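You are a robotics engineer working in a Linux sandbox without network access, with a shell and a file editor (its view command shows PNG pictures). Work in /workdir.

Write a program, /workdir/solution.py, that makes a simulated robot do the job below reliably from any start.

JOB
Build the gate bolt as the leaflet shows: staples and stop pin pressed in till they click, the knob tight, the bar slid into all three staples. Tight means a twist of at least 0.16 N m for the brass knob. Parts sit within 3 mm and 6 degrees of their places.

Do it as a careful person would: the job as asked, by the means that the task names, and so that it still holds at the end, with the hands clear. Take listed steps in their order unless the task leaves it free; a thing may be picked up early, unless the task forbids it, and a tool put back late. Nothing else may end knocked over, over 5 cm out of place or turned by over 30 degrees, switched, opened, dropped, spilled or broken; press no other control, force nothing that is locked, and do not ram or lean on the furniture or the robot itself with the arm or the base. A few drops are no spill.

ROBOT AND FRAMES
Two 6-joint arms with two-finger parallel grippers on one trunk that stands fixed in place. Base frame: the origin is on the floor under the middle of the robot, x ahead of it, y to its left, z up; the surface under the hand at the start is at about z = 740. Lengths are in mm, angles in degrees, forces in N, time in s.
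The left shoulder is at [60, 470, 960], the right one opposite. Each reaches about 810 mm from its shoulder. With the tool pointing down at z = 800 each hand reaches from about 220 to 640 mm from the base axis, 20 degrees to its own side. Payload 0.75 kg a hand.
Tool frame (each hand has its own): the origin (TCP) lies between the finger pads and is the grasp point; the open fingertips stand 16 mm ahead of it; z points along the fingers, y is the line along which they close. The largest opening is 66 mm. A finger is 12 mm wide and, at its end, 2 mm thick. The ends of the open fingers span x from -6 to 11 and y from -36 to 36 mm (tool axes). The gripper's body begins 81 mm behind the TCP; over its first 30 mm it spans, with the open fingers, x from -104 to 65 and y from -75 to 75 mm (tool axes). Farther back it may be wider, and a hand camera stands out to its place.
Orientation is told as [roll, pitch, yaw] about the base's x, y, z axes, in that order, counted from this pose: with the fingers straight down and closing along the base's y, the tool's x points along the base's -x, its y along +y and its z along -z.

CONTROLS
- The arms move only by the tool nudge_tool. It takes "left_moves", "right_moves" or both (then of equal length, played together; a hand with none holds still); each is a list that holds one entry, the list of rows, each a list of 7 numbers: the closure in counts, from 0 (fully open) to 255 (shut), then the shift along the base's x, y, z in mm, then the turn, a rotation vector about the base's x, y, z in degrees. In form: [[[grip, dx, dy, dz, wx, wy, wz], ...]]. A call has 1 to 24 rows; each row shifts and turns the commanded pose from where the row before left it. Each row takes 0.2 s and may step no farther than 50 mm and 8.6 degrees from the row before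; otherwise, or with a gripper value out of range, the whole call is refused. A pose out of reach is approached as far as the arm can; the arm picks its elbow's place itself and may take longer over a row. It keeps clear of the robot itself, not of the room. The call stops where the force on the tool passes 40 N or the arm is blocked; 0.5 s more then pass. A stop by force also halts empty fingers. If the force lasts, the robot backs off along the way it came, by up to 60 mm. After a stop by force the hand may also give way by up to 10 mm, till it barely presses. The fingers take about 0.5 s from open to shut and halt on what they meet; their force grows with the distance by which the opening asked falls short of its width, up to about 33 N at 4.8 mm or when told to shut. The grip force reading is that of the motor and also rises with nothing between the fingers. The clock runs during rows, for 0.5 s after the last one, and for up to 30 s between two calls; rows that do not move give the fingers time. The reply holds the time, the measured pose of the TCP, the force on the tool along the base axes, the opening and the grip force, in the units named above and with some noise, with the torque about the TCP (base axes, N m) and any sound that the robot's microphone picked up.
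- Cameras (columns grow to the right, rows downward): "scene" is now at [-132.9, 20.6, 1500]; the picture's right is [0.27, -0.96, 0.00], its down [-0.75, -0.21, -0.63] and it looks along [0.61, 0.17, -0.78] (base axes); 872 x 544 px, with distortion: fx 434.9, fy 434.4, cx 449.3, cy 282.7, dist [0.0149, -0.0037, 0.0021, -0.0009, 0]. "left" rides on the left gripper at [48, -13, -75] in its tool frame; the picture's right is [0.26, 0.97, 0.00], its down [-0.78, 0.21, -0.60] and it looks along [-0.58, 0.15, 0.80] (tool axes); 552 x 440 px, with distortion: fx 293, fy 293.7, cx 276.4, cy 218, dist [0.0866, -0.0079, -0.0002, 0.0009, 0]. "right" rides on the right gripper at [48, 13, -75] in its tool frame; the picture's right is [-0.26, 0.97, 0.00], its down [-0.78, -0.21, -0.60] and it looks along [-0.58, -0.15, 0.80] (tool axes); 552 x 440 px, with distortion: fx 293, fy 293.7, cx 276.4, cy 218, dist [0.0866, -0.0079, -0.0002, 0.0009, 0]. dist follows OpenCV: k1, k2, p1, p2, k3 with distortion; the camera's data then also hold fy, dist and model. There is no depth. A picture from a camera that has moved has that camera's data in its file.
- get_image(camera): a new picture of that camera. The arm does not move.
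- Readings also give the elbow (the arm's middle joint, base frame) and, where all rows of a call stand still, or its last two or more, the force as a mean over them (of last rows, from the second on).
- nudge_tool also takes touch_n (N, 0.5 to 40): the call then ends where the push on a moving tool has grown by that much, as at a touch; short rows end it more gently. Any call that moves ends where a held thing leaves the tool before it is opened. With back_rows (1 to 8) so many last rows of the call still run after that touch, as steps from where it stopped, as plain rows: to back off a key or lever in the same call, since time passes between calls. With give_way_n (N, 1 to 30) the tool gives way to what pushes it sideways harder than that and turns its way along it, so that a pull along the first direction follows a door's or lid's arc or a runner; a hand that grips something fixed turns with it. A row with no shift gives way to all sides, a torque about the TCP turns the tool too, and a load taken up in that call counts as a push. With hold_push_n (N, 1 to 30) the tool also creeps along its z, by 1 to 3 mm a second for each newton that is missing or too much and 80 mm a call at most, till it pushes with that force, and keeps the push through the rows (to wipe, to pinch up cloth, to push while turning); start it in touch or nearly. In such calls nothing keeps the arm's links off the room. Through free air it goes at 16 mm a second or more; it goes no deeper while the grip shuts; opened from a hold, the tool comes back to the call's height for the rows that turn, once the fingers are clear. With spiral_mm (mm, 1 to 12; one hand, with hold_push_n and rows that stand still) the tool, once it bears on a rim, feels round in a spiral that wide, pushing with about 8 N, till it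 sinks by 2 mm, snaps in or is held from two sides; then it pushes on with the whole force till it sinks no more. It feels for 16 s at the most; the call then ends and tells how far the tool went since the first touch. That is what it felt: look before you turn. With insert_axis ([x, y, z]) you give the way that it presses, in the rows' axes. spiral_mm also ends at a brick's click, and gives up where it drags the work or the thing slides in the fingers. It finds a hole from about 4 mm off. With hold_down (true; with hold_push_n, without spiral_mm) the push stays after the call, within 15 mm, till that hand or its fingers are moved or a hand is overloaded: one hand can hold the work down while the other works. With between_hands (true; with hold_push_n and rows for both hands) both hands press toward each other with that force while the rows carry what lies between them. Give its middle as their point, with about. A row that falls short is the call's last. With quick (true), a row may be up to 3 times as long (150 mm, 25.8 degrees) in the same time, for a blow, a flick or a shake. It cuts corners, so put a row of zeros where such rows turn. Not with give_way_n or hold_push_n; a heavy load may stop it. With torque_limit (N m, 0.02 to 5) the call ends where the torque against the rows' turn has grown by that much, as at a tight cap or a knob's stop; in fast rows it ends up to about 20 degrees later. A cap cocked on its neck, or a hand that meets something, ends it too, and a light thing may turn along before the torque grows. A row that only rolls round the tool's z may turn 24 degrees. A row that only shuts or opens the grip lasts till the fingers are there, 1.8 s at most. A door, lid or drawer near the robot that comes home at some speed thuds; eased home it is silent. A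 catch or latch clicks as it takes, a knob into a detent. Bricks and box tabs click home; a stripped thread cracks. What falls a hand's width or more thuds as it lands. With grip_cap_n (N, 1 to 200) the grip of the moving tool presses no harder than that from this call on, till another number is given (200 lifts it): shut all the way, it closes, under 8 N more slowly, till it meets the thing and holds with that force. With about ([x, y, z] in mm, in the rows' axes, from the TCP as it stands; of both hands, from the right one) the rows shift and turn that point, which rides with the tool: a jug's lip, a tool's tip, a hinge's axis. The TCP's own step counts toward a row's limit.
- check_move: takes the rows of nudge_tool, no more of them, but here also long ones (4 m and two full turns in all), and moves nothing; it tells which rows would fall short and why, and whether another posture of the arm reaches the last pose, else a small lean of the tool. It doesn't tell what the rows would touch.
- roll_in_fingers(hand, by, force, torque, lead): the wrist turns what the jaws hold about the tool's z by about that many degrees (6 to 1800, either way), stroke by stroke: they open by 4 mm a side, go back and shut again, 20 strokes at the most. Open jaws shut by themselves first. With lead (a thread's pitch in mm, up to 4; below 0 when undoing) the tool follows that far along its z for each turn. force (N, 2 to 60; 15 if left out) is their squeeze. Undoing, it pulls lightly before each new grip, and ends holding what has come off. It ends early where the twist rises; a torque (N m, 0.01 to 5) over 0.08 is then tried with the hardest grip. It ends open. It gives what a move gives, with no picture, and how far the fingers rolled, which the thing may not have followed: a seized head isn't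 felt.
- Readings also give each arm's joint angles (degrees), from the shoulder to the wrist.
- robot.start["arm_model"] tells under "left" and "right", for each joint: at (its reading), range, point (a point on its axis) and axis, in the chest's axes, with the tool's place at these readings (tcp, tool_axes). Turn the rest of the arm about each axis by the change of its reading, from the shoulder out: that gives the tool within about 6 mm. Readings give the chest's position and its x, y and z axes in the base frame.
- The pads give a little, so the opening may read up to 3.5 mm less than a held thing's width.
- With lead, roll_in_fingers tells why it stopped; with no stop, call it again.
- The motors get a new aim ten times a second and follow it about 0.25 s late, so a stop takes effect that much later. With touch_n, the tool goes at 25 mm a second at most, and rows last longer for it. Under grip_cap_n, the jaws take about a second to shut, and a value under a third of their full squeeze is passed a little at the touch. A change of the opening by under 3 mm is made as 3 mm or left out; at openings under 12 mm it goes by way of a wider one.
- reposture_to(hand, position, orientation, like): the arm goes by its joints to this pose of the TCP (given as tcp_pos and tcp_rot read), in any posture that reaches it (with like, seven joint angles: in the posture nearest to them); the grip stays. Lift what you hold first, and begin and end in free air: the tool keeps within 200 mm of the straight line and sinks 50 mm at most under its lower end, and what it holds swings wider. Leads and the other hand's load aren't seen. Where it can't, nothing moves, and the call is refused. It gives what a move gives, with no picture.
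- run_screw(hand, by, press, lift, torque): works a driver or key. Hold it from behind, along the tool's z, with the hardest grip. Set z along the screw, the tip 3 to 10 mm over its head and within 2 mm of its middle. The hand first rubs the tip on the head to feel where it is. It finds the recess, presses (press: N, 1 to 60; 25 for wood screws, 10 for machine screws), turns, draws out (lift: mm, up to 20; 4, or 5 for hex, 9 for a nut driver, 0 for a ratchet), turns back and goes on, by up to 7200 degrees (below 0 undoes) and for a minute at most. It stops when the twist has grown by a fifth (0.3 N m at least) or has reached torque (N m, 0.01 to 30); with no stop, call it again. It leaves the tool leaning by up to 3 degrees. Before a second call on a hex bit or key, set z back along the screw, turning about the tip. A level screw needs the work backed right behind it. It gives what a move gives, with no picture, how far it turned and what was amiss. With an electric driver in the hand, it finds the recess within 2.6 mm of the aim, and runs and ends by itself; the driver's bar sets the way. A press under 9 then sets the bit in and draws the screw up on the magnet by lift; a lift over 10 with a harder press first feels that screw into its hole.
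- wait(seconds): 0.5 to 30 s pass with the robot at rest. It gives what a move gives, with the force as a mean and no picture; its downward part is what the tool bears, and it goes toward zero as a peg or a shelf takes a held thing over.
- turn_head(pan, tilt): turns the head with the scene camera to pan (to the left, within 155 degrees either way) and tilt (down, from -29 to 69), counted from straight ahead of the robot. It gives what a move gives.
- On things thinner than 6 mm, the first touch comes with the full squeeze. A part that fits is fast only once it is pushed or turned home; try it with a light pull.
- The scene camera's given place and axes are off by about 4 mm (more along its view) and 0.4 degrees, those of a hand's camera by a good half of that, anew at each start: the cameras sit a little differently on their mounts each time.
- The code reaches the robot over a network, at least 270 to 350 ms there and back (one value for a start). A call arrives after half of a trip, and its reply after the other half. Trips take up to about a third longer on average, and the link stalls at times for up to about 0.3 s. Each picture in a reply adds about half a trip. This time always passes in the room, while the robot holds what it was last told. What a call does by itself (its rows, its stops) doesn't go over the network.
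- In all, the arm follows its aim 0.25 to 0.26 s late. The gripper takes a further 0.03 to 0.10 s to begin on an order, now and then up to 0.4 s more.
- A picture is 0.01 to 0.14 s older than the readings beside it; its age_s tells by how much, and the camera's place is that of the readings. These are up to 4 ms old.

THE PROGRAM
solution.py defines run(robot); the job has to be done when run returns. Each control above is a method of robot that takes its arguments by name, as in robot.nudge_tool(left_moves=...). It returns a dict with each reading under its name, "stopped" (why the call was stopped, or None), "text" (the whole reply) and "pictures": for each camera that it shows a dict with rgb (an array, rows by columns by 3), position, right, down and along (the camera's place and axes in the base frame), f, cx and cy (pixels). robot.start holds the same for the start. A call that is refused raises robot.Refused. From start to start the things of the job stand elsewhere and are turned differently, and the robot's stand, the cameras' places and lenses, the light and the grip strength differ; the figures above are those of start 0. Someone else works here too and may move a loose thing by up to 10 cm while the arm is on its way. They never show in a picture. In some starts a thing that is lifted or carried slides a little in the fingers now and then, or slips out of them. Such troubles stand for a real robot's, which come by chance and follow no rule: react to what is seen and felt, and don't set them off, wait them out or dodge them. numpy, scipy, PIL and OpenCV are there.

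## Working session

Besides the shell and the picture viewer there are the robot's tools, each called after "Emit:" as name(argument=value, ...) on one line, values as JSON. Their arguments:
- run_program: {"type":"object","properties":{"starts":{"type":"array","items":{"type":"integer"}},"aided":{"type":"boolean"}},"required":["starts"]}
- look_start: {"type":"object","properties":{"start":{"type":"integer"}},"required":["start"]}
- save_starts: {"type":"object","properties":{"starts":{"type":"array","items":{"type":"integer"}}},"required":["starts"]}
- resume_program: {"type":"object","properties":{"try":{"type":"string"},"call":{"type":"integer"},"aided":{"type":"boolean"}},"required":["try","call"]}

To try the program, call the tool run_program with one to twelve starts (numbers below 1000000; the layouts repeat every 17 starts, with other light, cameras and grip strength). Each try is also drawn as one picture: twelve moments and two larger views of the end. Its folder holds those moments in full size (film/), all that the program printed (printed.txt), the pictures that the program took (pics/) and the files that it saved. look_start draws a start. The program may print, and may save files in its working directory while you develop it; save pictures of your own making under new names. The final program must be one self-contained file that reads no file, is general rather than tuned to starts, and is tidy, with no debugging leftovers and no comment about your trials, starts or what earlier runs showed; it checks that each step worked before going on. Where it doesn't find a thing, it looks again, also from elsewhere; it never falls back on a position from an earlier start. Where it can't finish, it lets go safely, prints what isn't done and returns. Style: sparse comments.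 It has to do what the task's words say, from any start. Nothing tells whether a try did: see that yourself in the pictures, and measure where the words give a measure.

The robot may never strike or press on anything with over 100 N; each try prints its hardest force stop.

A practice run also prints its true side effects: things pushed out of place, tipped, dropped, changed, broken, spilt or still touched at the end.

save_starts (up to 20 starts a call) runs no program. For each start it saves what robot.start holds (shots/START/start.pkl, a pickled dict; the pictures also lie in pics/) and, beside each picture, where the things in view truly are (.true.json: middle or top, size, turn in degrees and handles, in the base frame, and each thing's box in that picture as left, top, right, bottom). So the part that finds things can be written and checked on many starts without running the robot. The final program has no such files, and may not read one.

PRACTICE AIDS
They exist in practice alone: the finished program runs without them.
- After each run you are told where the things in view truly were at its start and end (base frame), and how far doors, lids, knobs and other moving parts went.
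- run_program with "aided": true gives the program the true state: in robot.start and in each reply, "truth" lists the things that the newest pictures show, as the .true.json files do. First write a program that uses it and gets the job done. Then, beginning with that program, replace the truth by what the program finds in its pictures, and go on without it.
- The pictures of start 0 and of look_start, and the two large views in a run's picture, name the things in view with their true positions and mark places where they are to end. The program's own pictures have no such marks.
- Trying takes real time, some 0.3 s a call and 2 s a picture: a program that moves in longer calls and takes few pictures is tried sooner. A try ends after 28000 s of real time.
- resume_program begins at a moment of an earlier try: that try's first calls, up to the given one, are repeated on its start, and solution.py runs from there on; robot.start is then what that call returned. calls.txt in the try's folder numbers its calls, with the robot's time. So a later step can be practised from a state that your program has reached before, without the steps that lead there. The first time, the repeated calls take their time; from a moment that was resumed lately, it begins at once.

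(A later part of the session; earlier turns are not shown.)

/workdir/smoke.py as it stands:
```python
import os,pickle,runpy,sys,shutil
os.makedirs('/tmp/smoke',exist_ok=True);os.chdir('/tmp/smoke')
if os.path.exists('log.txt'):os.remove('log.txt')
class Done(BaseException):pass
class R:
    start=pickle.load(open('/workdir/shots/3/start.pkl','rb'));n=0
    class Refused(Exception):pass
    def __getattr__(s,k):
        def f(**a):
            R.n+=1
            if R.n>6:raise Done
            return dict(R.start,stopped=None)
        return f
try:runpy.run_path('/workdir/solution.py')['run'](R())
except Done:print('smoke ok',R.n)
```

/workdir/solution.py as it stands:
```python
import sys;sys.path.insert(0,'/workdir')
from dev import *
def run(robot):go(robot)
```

```bash
cd /workdir && ./S 050
```

```text
== 050_start52 BUILT 954 t 2131.0 real 995 cpu 72
TROUBLE 13 find_the_board the left camera does not see the board as expected
TROUBLE 392 press_staple_2_in the held thing left the tool
TROUBLE 723 set_the_knob the held thing left the tool
   n 8 worst [(1.2, 'knob', [3.1, 0.4, 29.0], 0)]
== 050_start53 BUILT 1090 t 2483.1 real 1103 cpu 90
TROUBLE 252 lay_the_keeper_plate_on_its_pegs the held thing left the tool
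TROUBLE 351 lay_the_keeper_plate_on_its_pegs something is in the way of the fingers
TROUBLE 372 lay_the_keeper_plate_on_its_pegs something is in the way of the fingers
TROUBLE 395 lay_the_keeper_plate_on_its_pegs something is in the way of the fingers
TROUBLE 420 lay_the_keeper_plate_on_its_pegs something is in the way of the fingers
TROUBLE 726 start_the_bar the held thing left the tool
   n 8 worst [(1.0, 'knob', [1.0, 0.2, 29.0], 0)]
== 050_start54 BUILT 840 t 1905.2 real 931 cpu 70
TROUBLE 187 lay_the_back_plate_on_its_pegs the held thing left the tool
TROUBLE 586 set_the_knob the held thing left the tool
   n 8 worst [(0.8, 'staple', [-55.1, 0.8, 6.0], 0)]
== 050_start55 GAVE UP the grip on the knob failed 840 t 1783.0 real 790 cpu 80
TROUBLE 177 lay_the_keeper_plate_on_its_pegs the keeper plate has moved
TROUBLE 338 press_staple_2_in the held thing left the tool
TROUBLE 541 start_the_bar the held thing left the tool
TROUBLE 569 start_the_bar the held thing left the tool
TROUBLE 722 set_the_knob the held thing left the tool
TROUBLE 865 tighten_the_knob the grip on the knob failed
TROUBLE 878 tighten_the_knob the grip on the knob failed
TROUBLE 890 tighten_the_knob the grip on the knob failed
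TROUBLE 904 tighten_the_knob the grip on the knob failed
TROUBLE 916 tighten_the_knob the grip on the knob failed
TROUBLE 930 tighten_the_knob the grip on the knob failed
TROUBLE 944 tighten_the_knob the grip on the knob failed
TROUBLE 960 tighten_the_knob the grip on the knob failed
TROUBLE 973 tighten_the_knob the grip on the knob failed
TROUBLE 986 tighten_the_knob the grip on the knob failed
   n 8 worst [(832.7, 'knob', [169.8, -221.2, -756.0], 71), (340.3, 'pin', [142.4, -209.2, -20.0], 90)]
== 050_start56 BUILT 793 t 1809.6 real 895 cpu 76
   n 8 worst [(0.8, 'back plate', [-9.2, 0.1, 2.0], 0)]
== 050_start59 BUILT 758 t 1835.1 real 883 cpu 69
TROUBLE 85 bring_the_board_within_reach the staple has moved
   n 8 worst [(1.2, 'staple', [102.7, -1.0, 6.0], 0)]
== 050_start60 BUILT 834 t 1855.0 real 933 cpu 69
TROUBLE 349 press_staple_3_in the staple has moved
   n 8 worst [(1.3, 'keeper plate', [101.5, -1.2, 2.0], 0)]
== 050_start62 BUILT 787 t 1784.4 real 896 cpu 69
   n 8 worst [(1.6, 'bar', [21.6, -0.1, 11.0], 0)]
== 050_start63 BUILT 851 t 1927.6 real 932 cpu 72
TROUBLE 328 press_staple_2_in something is in the way of the fingers
TROUBLE 354 press_staple_2_in something is in the way of the fingers
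   n 8 worst [(1.9, 'bar', [21.9, 0.3, 11.0], 0)]
== 050_start65 GAVE UP it went wrong too often 231 t 561.4 real 285 cpu 37
TROUBLE 251 lay_the_keeper_plate_on_its_pegs the held thing left the tool
   n 8 worst [(637.7, 'knob', [637.9, -17.5, -15.0], 90), (635.8, 'pin', [505.7, -77.2, -20.0], 90), (616.5, 'staple', [697.4, -157.8, -21.0], 90), (580.3, 'staple', [670.8, 111.9, -21.0], 90), (469.8, 'staple', [539.7, -168.6, -21.0], 90), (323.6, 'keeper plate', [-216.9, 47.3, -26.0], 0), (176.2, 'bar', [108.6, -151.1, -8.0], 22)]
== 050_start66 BUILT 852 t 1983.5 real 918 cpu 74
TROUBLE 17 find_the_board the left camera does not see the board as expected
   n 8 worst [(2.1, 'knob', [4.1, -0.3, 29.0], 0)]
== 050_start67 BUILT 1039 t 2429.0 real 1084 cpu 89
TROUBLE 133 bring_the_board_within_reach the held thing left the tool
TROUBLE 153 bring_the_board_within_reach the board has moved
TROUBLE 230 lay_the_back_plate_on_its_pegs the held thing left the tool
TROUBLE 289 lay_the_back_plate_on_its_pegs the held thing left the tool
TROUBLE 317 lay_the_back_plate_on_its_pegs the held thing left the tool
   n 8 worst [(2.1, 'bar', [21.9, -0.9, 11.0], 0)]
```

```bash
cd /workdir && cat build.sh && cat L S && wc -l src/*.py dev.py
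```

```text
#!/bin/bash
# build.sh dev | final
cd /workdir
if [ "$1" = dev ]; then printf "import sys;sys.path.insert(0,'/workdir')\nfrom dev import *\ndef run(robot):go(robot$2)\n" > solution.py
else cat src/*.py > solution.py; fi
python3 smoke.py
#!/bin/bash
# L run [grep -v pattern]
cat /workdir/runs/$1*/log.txt | grep -Ev "park .* None|${2:-zzzz}" | sed 's/(board[^)]*) //; s/=> None//; s/  */ /2g' | cut -c1-${W:-170}
#!/bin/bash
# S run: summary of all starts of a run
for d in /workdir/runs/$1_start*; do echo "== $(basename $d) $(grep -E '^BUILT|^GAVE|Traceback' $d/log.txt | head -1) $(grep '^#####' $d/log.txt | tail -1 | cut -d' ' -f3-)"
grep -E 'TROUBLE|pop|crack|force|drag |turn_over |make_room ' $d/log.txt | grep -v '=>' | sed 's/the \(left\|right\) arm was stopped: stopped in row [0-9]* ([a-z ]*): //; s/; the commanded.*//; s/^ *//' | cut -c1-120
grep FINAL $d/log.txt | python3 -c "
import sys
for l in sys.stdin:
    F=eval(l[6:]);W={'back plate':[(-10,0,2)],'keeper plate':[(102,0,2)],'bar':[(20,0,11)],'staple':[(x,0,6) for x in(-55,35,102)],'knob':[(2,0,29)],'pin':[(-125,0,3)]}
    e=[(min(sum((a-b)**2 for a,b in zip(p,w))**.5 for w in W[n]),n,p,t) for n,p,t in F]
    print('   n',len(F),'worst',[(round(x[0],1),)+x[1:] for x in sorted(e)[::-1][:8] if x[0]>2.2 or x==max(e) or x[3]%180>3 or abs(x[2][2]-W[x[1]][0][2])>.5])"
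done
   149 src/a_geom.py
    71 src/b_shapes.py
   206 src/c_vision.py
    85 src/d_calib.py
   226 src/e_arm.py
   142 src/f_room.py
   108 src/h_find.py
   276 src/i_survey.py
   282 src/j_job.py
   138 src/k_board.py
   330 src/l_build.py
   202 dev.py
  2215 total
```

```bash
cd /workdir && cat src/a_geom.py src/b_shapes.py src/c_vision.py
```

```text
import collections
import contextlib
import copy
import functools
import itertools
import math

import cv2
import numpy as np
from numpy.linalg import inv, norm, solve
from scipy.spatial.transform import Rotation

RAD = np.pi / 180
EX, EY, EZ = np.eye(3)
TABLE = 740.0


# Poses are 4x4 matrices; lengths in mm, angles in degrees.

def rot(v):
    return cv2.Rodrigues(np.asarray(v, float) * RAD)[0]


def rotvec(R):
    s = np.array([R[2, 1] - R[1, 2], R[0, 2] - R[2, 0], R[1, 0] - R[0, 1]]) / 2
    c, n = (R[0, 0] + R[1, 1] + R[2, 2] - 1) / 2, norm(s)
    if c < -0.99:
        return Rotation.from_matrix(R[:3, :3]).as_rotvec() / RAD
    return s * (np.arctan2(n, c) / n if n > 1e-12 else 1) / RAD


def pose(p=(0, 0, 0), r=(0, 0, 0)):
    M = np.eye(4)
    M[:3, :3] = r if np.ndim(r) == 2 else rot(r)
    M[:3, 3] = p
    return M


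def turn(x=0, y=0, z=0):
    return pose(r=(x, y, z))


def shift(x=0, y=0, z=0):
    return pose((x, y, z))


def twist(x):
    return pose(x[:3], x[3:])


def untwist(M):
    return np.r_[M[:3, 3], rotvec(M)]


def apply(M, X):
    return np.asarray(X, float) @ M[:3, :3].T + M[:3, 3]


def skew(v):
    return np.array([[0, -v[2], v[1]], [v[2], 0, -v[0]], [-v[1], v[0], 0]])


def adjoint(M):
    A = np.zeros((6, 6))
    A[:3, :3] = A[3:, 3:] = M[:3, :3]
    A[:3, 3:] = skew(M[:3, 3]) @ M[:3, :3] * RAD
    return A


def heading(v):
    return np.arctan2(v[1], v[0]) / RAD


def flat(p):
    """A point or direction on the table as a complex number."""
    return p[0] + 1j * p[1]


def wrap(a, period=360):
    return (a + period / 2) % period - period / 2


def angle(a, b):
    return np.arccos(np.clip(a @ b / norm(a) / norm(b), -1, 1)) / RAD


def gap(A, B):
    return norm(A[:3, 3] - B[:3, 3]), norm(rotvec(A[:3, :3].T @ B[:3, :3]))


def between(A, B, t):
    return pose(A[:3, 3] + t * (B[:3, 3] - A[:3, 3]), rot(t * rotvec(B[:3, :3] @ A[:3, :3].T)) @ A[:3, :3])


SIDE = {'left': -1, 'right': 1}
DOWN = turn(y=180)
UPPER, FORE, HAND = np.hypot(60, 300), 300.0, 199.7
CRANK = np.arctan2(60, 300) / RAD
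FLANGE = pose((HAND, 0, 0), (0, 90, 0))
MOUNT = {'left': twist([47.7, -12.6, -75.25, -31.15, -23.99, 72.42]),
         'right': twist([47.7, 12.6, -75.25, -25.68, -33.36, 100.8])}


def shoulder(hand):
    return np.array([60, -470.0 * SIDE[hand], 960])


def forward(hand, q):
    """The tool's pose, and the point and axis of each joint."""
    s = SIDE[hand]
    M, points, axes = np.eye(4), [], []
    links = (shoulder(hand), (0, 0, 0), (60, 0, 300), (FORE, 0, 0), (0, 0, 0), (0, 0, 0))
    for link, axis, a in zip(links, (s * EZ, EY, EY, s * EX, EY, s * EX), q - np.array([0, 0, 90, 0, 0, 0])):
        M = M @ pose(link, axis * a)
        points.append(M[:3, 3])
        axes.append(M[:3, :3] @ axis)
    return M @ FLANGE, np.array(points), np.array(axes)


def jacobian(hand, q):
    M, points, axes = forward(hand, q)
    return np.c_[np.cross(axes, M[:3, 3] - points) * RAD, axes].T


def inverse(hand, M):
    s = SIDE[hand]
    (xx, yx, zx, px), (xy, yy, zy, py), (xz, yz, zz, pz) = M[:3].tolist()
    wx, wy, wz = px - HAND * zx - 60, py - HAND * zy + 470 * s, pz - HAND * zz - 960
    d = math.hypot(wx, wy, wz)
    if not 60 < d < UPPER + FORE:
        return None
    waist = math.atan2(wy, wx)
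    lift = math.asin(wz / d) + math.acos((UPPER ** 2 + d * d - FORE ** 2) / (2 * UPPER * d))
    elbow = math.pi - math.acos((UPPER ** 2 + FORE ** 2 - d * d) / (2 * UPPER * FORE))
    cw, sw, cp, sp = math.cos(waist), math.sin(waist), math.cos(elbow - lift), math.sin(elbow - lift)
    along = lambda x, y, z: cp * (cw * x + sw * y) - sp * z
    roll = math.atan2(cw * zy - sw * zx, -sp * (cw * zx + sw * zy) - cp * zz)
    return np.array([s * waist, (90 - CRANK) * RAD - lift, elbow + CRANK * RAD, s * roll,
                     math.acos(max(-1, min(1, along(zx, zy, zz)))), s * math.atan2(along(yx, yy, yz), -along(xx, xy, xz))]) / RAD


def joints_at(hand, M, q):
    """The joint angles near q that give the pose M."""
    scale = np.array([1, 1, 1, 3, 3, 3])
    for _ in range(3):
        A, J = forward(hand, q)[0], jacobian(hand, q) * scale[:, None]
        miss = np.r_[M[:3, 3] - A[:3, 3], rotvec(M[:3, :3] @ A[:3, :3].T)] * scale
        q = q + solve(J.T @ J + 0.01 * np.eye(6), J.T @ miss)
    return q


# A shape is a list of convex pieces: (corner points, material).

def box(x0, x1, y0, y1, z0, z1):
    return np.array(list(itertools.product((x0, x1), (y0, y1), (z0, z1))), float)


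def lathe(x, y, profile, n=16):
    a = np.arange(n) * 2 * np.pi / n
    return np.array([[x + r * np.cos(t), y + r * np.sin(t), z] for r, z in profile for t in a])


def placed(shape, M):
    return [(apply(M, X), material) for X, material in shape]


def plate(half, peg_x, leg_xs):
    slab = np.concatenate([lathe(x, y, [(5, 0), (5, 5)]) for x in (5 - half, half - 5) for y in (-22, 22)])
    return ([(slab, 'metal')] + [(lathe(x, y, [(3.35, 5)]), 'hole') for x in (-peg_x, peg_x) for y in (-PEG_Y, PEG_Y)]
            + [(lathe(x, y, [(3.1, 5)]), 'hole') for x in leg_xs for y in (-LEG_Y, LEG_Y)])


BOARD_H = 28.0
PIN_X, STAPLE_X, LEG_Y = -125.0, (-55.0, 35.0, 102.0), 12.6
PEG_X, PEG_Y = (-73.0, 53.0, 85.0, 119.0), 19.0
BOARD = ([(box(-150, 150, -58, 58, -26.8, 0), 'wood'), (lathe(PIN_X, 0, [(3.1, 0)]), 'hole')]
         + [(lathe(x, y, [(2.62, 0)]), 'hole') for x in STAPLE_X for y in (-LEG_Y, LEG_Y)]
         + [(lathe(x, y, [(3, 0), (3, 4.7), (1.3, 8.6)]), 'metal') for x in PEG_X for y in (-PEG_Y, PEG_Y)])
BACK, KEEPER = plate(75, 63, (-45, 45)), plate(26, 17, (0,))
BAR_X, BORE_X = 20.0, -18.0
BORE = [(lathe(BORE_X, 0, [(3.8, 6)]), 'hole')]
BAR_BODY = [(box(-95, 87, -9, 9, -6, 6), 'unseen'), (box(87, 95, -5.5, 5.5, -3.2, 3.2), 'unseen')]
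BAR_CORNERS = np.r_[BAR_BODY[0][0], BAR_BODY[1][0][4:]]
BAR_FACES = [(normal, [(BAR_CORNERS[BAR_CORNERS @ normal > 0], 'steel')] + BORE * (normal is EZ)) for normal in (EZ, -EZ, EY, -EY)]
BAR = BAR_BODY + BAR_FACES[0][1]
STAPLE = ([(np.r_[box(-7, 7, -16, 16, 13.2, 15.4), box(-7, 7, -12, 12, 18.2, 18.2)], 'metal')]
          + [(box(-7, 7, 10 * s, 16 * s, 0, 13.2), 'metal') for s in (1, -1)]
          + [(lathe(0, y, [(2.33, 0), (2.33, -13.6), (1.2, -16)]), 'metal') for y in (-LEG_Y, LEG_Y)])
KNOB = [(lathe(0, 0, [(3.5, 32.6), (9.2, 30.9), (13.4, 25.9), (13.4, 16.2), (5.6, 10)], 24), 'brass'),
        (lathe(0, 0, [(5.6, 10), (5.6, 5)]), 'brass'), (lathe(0, 0, [(5.6, 5), (7.8, 2.3), (7.8, 0)]), 'brass'),
        (lathe(0, 0, [(2.85, 0), (2.85, -7)]), 'metal')]
PIN = [(lathe(0, 0, [(1.5, 19.7), (4.6, 18.2), (7.5, 15.5), (7.5, 0)]), 'metal'),
       (lathe(0, 0, [(2.85, 0), (2.85, -11.5), (1.45, -13.8)]), 'metal')]
REST = ([(box(-108, 108, y - 6, y + 6, 0, 14), 'wood') for y in (-56, -15, 15, 56)]
        + [(box(x - 8, x + 8, -56, 56, 0, 5), 'wood') for x in (-60, 60)])
RACK = ([(box(-120, 120, -28, 28, 0, 24), 'wood'), (lathe(50, 0, [(3.9, 24)]), 'hole'), (lathe(98, 0, [(5, 24)]), 'hole')]
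        + [(lathe(x, y, [(3.55, 24)]), 'hole') for x in (-95, -45, 5) for y in (-LEG_Y, LEG_Y)])

# The gripper, in the tool's frame. TIP lies between the ends of the fingers.
TIP = np.array([3.5, 0, 16.2])
BLADE = np.r_[box(-1.4, 8.4, -0.1, 2, 16.2, 16.2), box(-24.7, -24.7, 6.4, 27.6, -48, -48), box(20, 20, 7.2, 27.6, -42, -42)]
PUSHER = np.array([[-1.4, 0, 16.2], [8.4, 0, 16.2], [-4.1, 0, 8.7], [9.9, 0, 8.7]])
KNUCKLE = np.r_[lathe(17.3, -50.5, [(10.9, 8.2), (10.9, 25.5)])[:, [0, 2, 1]], box(-28, 20, 7, 25.5, -70, -48)]


def fingers(opening, pieces=(BLADE, KNUCKLE)):
    return [(X * [1, s, 1] + [0, s * opening / 2, 0], 'metal') for s in (1, -1) for X in pieces]


def lattice(x0, x1, y0, y1, z0, z1, step=16):
    axes = [np.linspace(a, b, int(np.ceil((b - a) / step)) + 1) for a, b in ((x0, x1), (y0, y1), (z0, z1))]
    X = np.array(list(itertools.product(*axes)))
    return X[((X == X.min(0)) | (X == X.max(0))).any(1)]


BODY = np.concatenate([lattice(-24, 24, -75, 75, -100, -72), lattice(-38, 32, -36, 36, -140, -84, 24), lattice(-34, 34, -34, 34, -240, -150, 34)]
                      + [lattice(x, x, -27, 27, z, z) for x, z in ((38, -78), (52, -70), (65, -82), (52, -95), (-55, -100),
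                                                                   (-70, -92), (-85, -84), (-104, -96), (-104, -112), (-80, -135))])
FINGER = np.unique(np.concatenate([lattice(-1.4 - 25 * t, 8.4 + 14 * t, 6 * t, 2 + 29 * t, *[16.2 - 62 * t] * 2, 14)
                                   for t in np.r_[0, 0.06, 0.13, 0.2:1.2:0.12]]), axis=0)


# Hues, as the logarithms of red and of blue over green.
GREEN, OAK = np.array([-0.11, -0.14]), np.array([0.3, -0.39])


class View:
    """A picture, its material maps and its camera. `eye` is the camera's pose in the frame that fits refer to."""

    def __init__(self, picture):
        self.rgb = picture['rgb']
        u, _, vt = np.linalg.svd(np.array([picture['right'], picture['down'], picture['along']], float).T)
        self.told = self.eye = pose(picture['position'], u @ vt)
        self.K = np.array([[picture['f'], 0, picture['cx']], [0, picture.get('fy', picture['f']), picture['cy']], [0, 0, 1]])
        self.dist = np.array(picture.get('dist', np.zeros(5)), float)
        self.size = self.rgb.shape[:2]
        self.hidden = np.zeros(self.size, np.uint8)
        image = cv2.GaussianBlur(self.rgb.astype(np.float32), (0, 0), 0.8)
        level = image.mean(2)
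        dark, dim = np.percentile(level[::3, ::3], (2, 18))
        grey = image[level <= dim][::5]
        self.image = (image / np.median(grey / (grey.mean(1, keepdims=True) + 1e-3), 0)).astype(np.float32)
        log = np.log(np.maximum(self.image - 0.55 * dark, 0.2 * dark + 1))
        hue, light = log[..., ::2] - log[..., 1:2], log.mean(2)
        cloth = hue[(hue < (-0.02, -0.03)).all(2) & (light > np.log(dark + 1) + 0.4)][::5]
        unmix = inv(np.array([1.15 * np.median(cloth, 0) if len(cloth) > 1500 else GREEN, OAK]))
        green, wood = np.clip(hue @ unmix, 0, 1.2).transpose(2, 0, 1)
        metal = np.clip(1 - green - wood, 0, 1)
        maps = {'green': green, 'wood': np.minimum(wood, 1), 'steel': metal, 'metal': metal - 0.6 * light,
                'hole': 0.4 * metal - 1.2 * light, 'brass': np.clip(-hue[..., 1] - 0.3, 0, 0.6) * 1.6, 'light': light}
        self.maps = {name: m.astype(np.float32) for name, m in maps.items()}

    def seen_from(self, eye):
        view = copy.copy(self)
        view.eye = eye
        return view

    def pixels(self, X):
        x, y = X[..., 0] / X[..., 2], X[..., 1] / X[..., 2]
        k1, k2, p1, p2, k3 = self.dist
        r = np.minimum(x * x + y * y, 3)
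        f = 1 + r * (k1 + r * (k2 + r * k3))
        return np.stack([(x * f + 2 * p1 * x * y + p2 * (r + 2 * x * x)) * self.K[0, 0] + self.K[0, 2],
                         (y * f + 2 * p2 * x * y + p1 * (r + 2 * y * y)) * self.K[1, 1] + self.K[1, 2]], -1)

    def project(self, X):
        return self.pixels(apply(inv(self.eye), X))

    def on_level(self, uv, z):
        n = cv2.undistortPoints(np.array(uv, float).reshape(-1, 1, 2), self.K, self.dist)[:, 0]
        rays = np.c_[n, np.ones(len(n))] @ self.eye[:3, :3].T
        return self.eye[:3, 3] + rays * ((z - self.eye[2, 3]) / rays[:, 2])[:, None]

    def rim(self, X, spacing=3.0):
        """Points along the outline of a convex piece: in the camera's frame, as pixels, and their outward normals."""
        X = apply(inv(self.eye), X)
        front = X[:, 2] >= 12
        if not front.any():
            return None
        if not front.all():
            a, b = X[front][:, None], X[~front][None]
            X = np.r_[X[front], (a + (b - a) * ((a[..., 2] - 12) / (a[..., 2] - b[..., 2]))[..., None]).reshape(-1, 3)]
        flat = X[:, :2] / X[:, 2:]
        hull = cv2.convexHull(flat.astype(np.float32), returnPoints=False)[:, 0]
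        if len(hull) < 3:
            return None
        after = np.r_[hull[1:], hull[0]]
        length = norm(flat[after] - flat[hull], axis=1) * self.K[0, 0] + 1e-9
        ends = np.r_[0, np.cumsum(length)]
        count = int(np.clip(ends[-1] / spacing, 10, 900))
        along = (np.arange(count) + 0.5) * ends[-1] / count
        i = np.searchsorted(ends, along) - 1
        a, b, t = X[hull[i]], X[after[i]], (along - ends[i]) / length[i]
        t = t * a[:, 2] / (t * a[:, 2] + (1 - t) * b[:, 2])
        points = a + (b - a) * t[:, None]
        uv = self.pixels(points)
        tangent = self.pixels(points + 0.002 * (b - a)) - uv
        tangent /= norm(tangent, axis=1, keepdims=True) + 1e-12
        return points, uv, tangent[:, ::-1] * [1, -1]

    def mask(self, shape, grow=0):
        mask = np.zeros(self.size, np.uint8)
        for X, _ in shape:
            rim = self.rim(X, 2.0)
            if rim:
                paint(mask, rim[1])
        return cv2.dilate(mask, np.ones((2 * grow + 1,) * 2, np.uint8)) if grow else mask

    def contrast(self, shape):
        """How much more like steel the picture is within a shape's outline than just around it."""
        core, ring = cv2.erode(self.mask(shape), np.ones((3, 3))), self.mask(shape, 6) - self.mask(shape, 2)
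        inside, around = (cv2.mean(self.maps['steel'], zone & (1 - self.hidden))[0] for zone in (core, ring))
        return inside - around

    def gloom(self, point):
        """How much darker it is around a point than in the lit part of the picture."""
        around = sample(self.maps['light'], self.project(lathe(*point[:2], [(14, point[2]), (22, point[2])]))[None])
        return np.percentile(self.maps['light'][::4, ::4], 85) - np.median(around)

    def without(self, shape, grow=2):
        view = copy.copy(self)
        view.hidden = self.hidden | self.mask(shape, grow)
        return view

    def outline(self, shape, M):
        """The points of a shape's outline that can show as edges, and the piece that each belongs to."""
        rims = [(k, m, self.rim(apply(M, X), 6.0 if m == 'wood' else 3.0)) for k, (X, m) in enumerate(shape) if m != 'unseen']
        rims = [r for r in rims if r[2]]
        masks = {}
        for _, material, rim in rims:
            paint(masks.setdefault(material, np.zeros(self.size, np.uint8)), rim[1])
        found = [(np.zeros((0, 3)), np.zeros((0, 2)), np.zeros((0, 2)), np.zeros(0, int))]
        for material, mask in masks.items():
            points, uv, normal, piece = map(np.concatenate, zip(*[(*rim, [k] * len(rim[0])) for k, m, rim in rims if m == material]))
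            outside = uv + 2 * normal
            bad = covered(mask, outside) | covered(self.hidden, uv) | covered(self.hidden, outside)
            bad |= norm(points[:, :2], axis=1) > 1.25 * points[:, 2]
            solids = [X for X, m in shape if m not in (material, 'hole')]
            if solids:
                camera = inv(M) @ self.eye
                bad[~bad] = shaded(camera[:3, 3], apply(camera, points[~bad]), solids)
            found.append((points[~bad], uv[~bad], normal[~bad], piece[~bad]))
        return [np.concatenate(column) for column in zip(*found)]

    def edges(self, materials, uv, normal, reach):
        """How far along its normal each outline point finds its edge, and how strong that is."""
        step = 0.5 if reach < 8 else 1.0
        half = int(round(1.5 / step))
        pad = half + int(3 / step)
        along = np.arange(-int(reach / step) - pad, int(reach / step) + pad + 1) * step
        grid = uv[:, None] + normal[:, None] * along[:, None]
        profile = np.zeros(grid.shape[:2], np.float32)
        for material in set(materials):
            profile[materials == material] = sample(self.maps[material], grid[materials == material])
        drop = profile[:, pad - half:-pad - half] - profile[:, pad + half:-pad + half]
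        best = np.argmax(np.minimum(drop, 0.5 + 0.2 * drop) * np.exp(-0.5 * (along[pad:-pad] / reach) ** 2), 1)
        rows = np.arange(len(best))
        strength, best = drop[rows, best], best + pad
        if step == 1:
            return along[best], strength
        colour = sample(self.image, grid)[rows[:, None], best[:, None] + np.arange(-6, 7)]
        change = colour[:, 9:12].mean(1) - colour[:, 1:4].mean(1)
        slope = np.einsum('nkc,nc->nk', colour[:, 2:] - colour[:, :-2], change)
        k = np.argmax(slope[:, 1:-1] * np.exp(-0.5 * (np.arange(-4, 5) / 5) ** 2), 1) + 1
        a, b, c = slope[rows, k - 1], slope[rows, k], slope[rows, k + 1]
        return along[best] + step * (k - 5 + np.clip(0.5 * (a - c) / np.minimum(a - 2 * b + c, -1e-6), -1, 1)), strength


def sample(image, uv):
    uv = uv.astype(np.float32)
    return cv2.remap(image, uv[..., 0], uv[..., 1], cv2.INTER_LINEAR, borderMode=cv2.BORDER_REPLICATE)


def paint(mask, uv, value=1):
    cv2.fillPoly(mask, [np.round(np.clip(uv, -3000, 3000) * 8).astype(np.int32)], value, shift=3)


def covered(mask, uv):
    height, width = mask.shape
    u, v = np.round(uv).astype(int).T
    return (u < 2) | (u > width - 3) | (v < 2) | (v > height - 3) | (mask[v.clip(0, height - 1), u.clip(0, width - 1)] > 0)


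def shaded(eye, X, solids):
    """Which points lie behind or within one of the solids, each taken as a box."""
    lo, hi = np.array([S.min(0) for S in solids]) + 0.2, np.array([S.max(0) for S in solids]) - 0.2
    rate = 1 / (X - eye + 1e-9)[:, None]
    a, b = (lo - eye) * rate, (hi - eye) * rate
    return (np.minimum(a, b).max(2).clip(0) < np.maximum(a, b).min(2).clip(None, 1)).any(1)


def nudged(M, x):
    return pose(M[:3, 3] + x[:3], rot(x[3:]) @ M[:3, :3])


Fit = collections.namedtuple('Fit', 'pose score count weight detail')
WIDE, NEAR, FINE = (30, 20, 12, 7, 5, 3, 2), (12, 7, 5, 3, 2), (5, 3, 2)


def fit(views, shape, guess, spread, reaches=NEAR, start=None):
    """Aligns a shape's outline with the edges in the views. `spread` is the doubt about the guess: shifts, then turns."""
    M = guess if start is None else start
    prior = np.diag(1 / np.square(spread)) if np.ndim(spread) == 1 else inv(spread)
    materials = np.array([material for _, material in shape])
    for reach in reaches:
        rows = []
        for view in views:
            points, uv, normal, piece = view.outline(shape, M)
            if len(points):
                pull = np.stack([((view.pixels(points + 0.01 * e) - uv) * normal).sum(1) * 100 for e in np.eye(3)], 1)
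                pull = pull @ view.eye[:3, :3].T
                lever = apply(view.eye, points) - M[:3, 3]
                rows.append((np.c_[pull, np.cross(lever, pull) * RAD], *view.edges(materials[piece], uv, normal, reach), piece, points))
        if sum(len(row[1]) for row in rows) < 8:
            return Fit(M, 0.0, 0, np.zeros((6, 6)), None)
        J, offset, strength, piece, points = [np.concatenate(column) for column in zip(*rows)]
        trust = np.clip((strength - 0.08) / 0.25, 0, 1)
        moved, x = np.r_[M[:3, 3] - guess[:3, 3], rotvec(M[:3, :3] @ guess[:3, :3].T)], np.zeros(6)
        for scale in np.maximum(reach * np.array([1.5, 1, 0.6, 0.4, 0.4]), 0.8):
            w = trust / (1 + ((offset - J @ x) / scale) ** 2) ** 2 / max(scale, 1.5) ** 2
            weight = (J.T * w) @ J
            x = solve(weight + prior, (J.T * w) @ offset - prior @ moved)
        M = nudged(M, x)
    miss = offset - J @ x
    return Fit(M, float(np.mean(trust * (abs(miss) < 1.2))), len(miss), weight,
               dict(J=J, miss=miss, w=w, piece=piece, points=points, good=trust * (abs(miss) < 1.2)))
```

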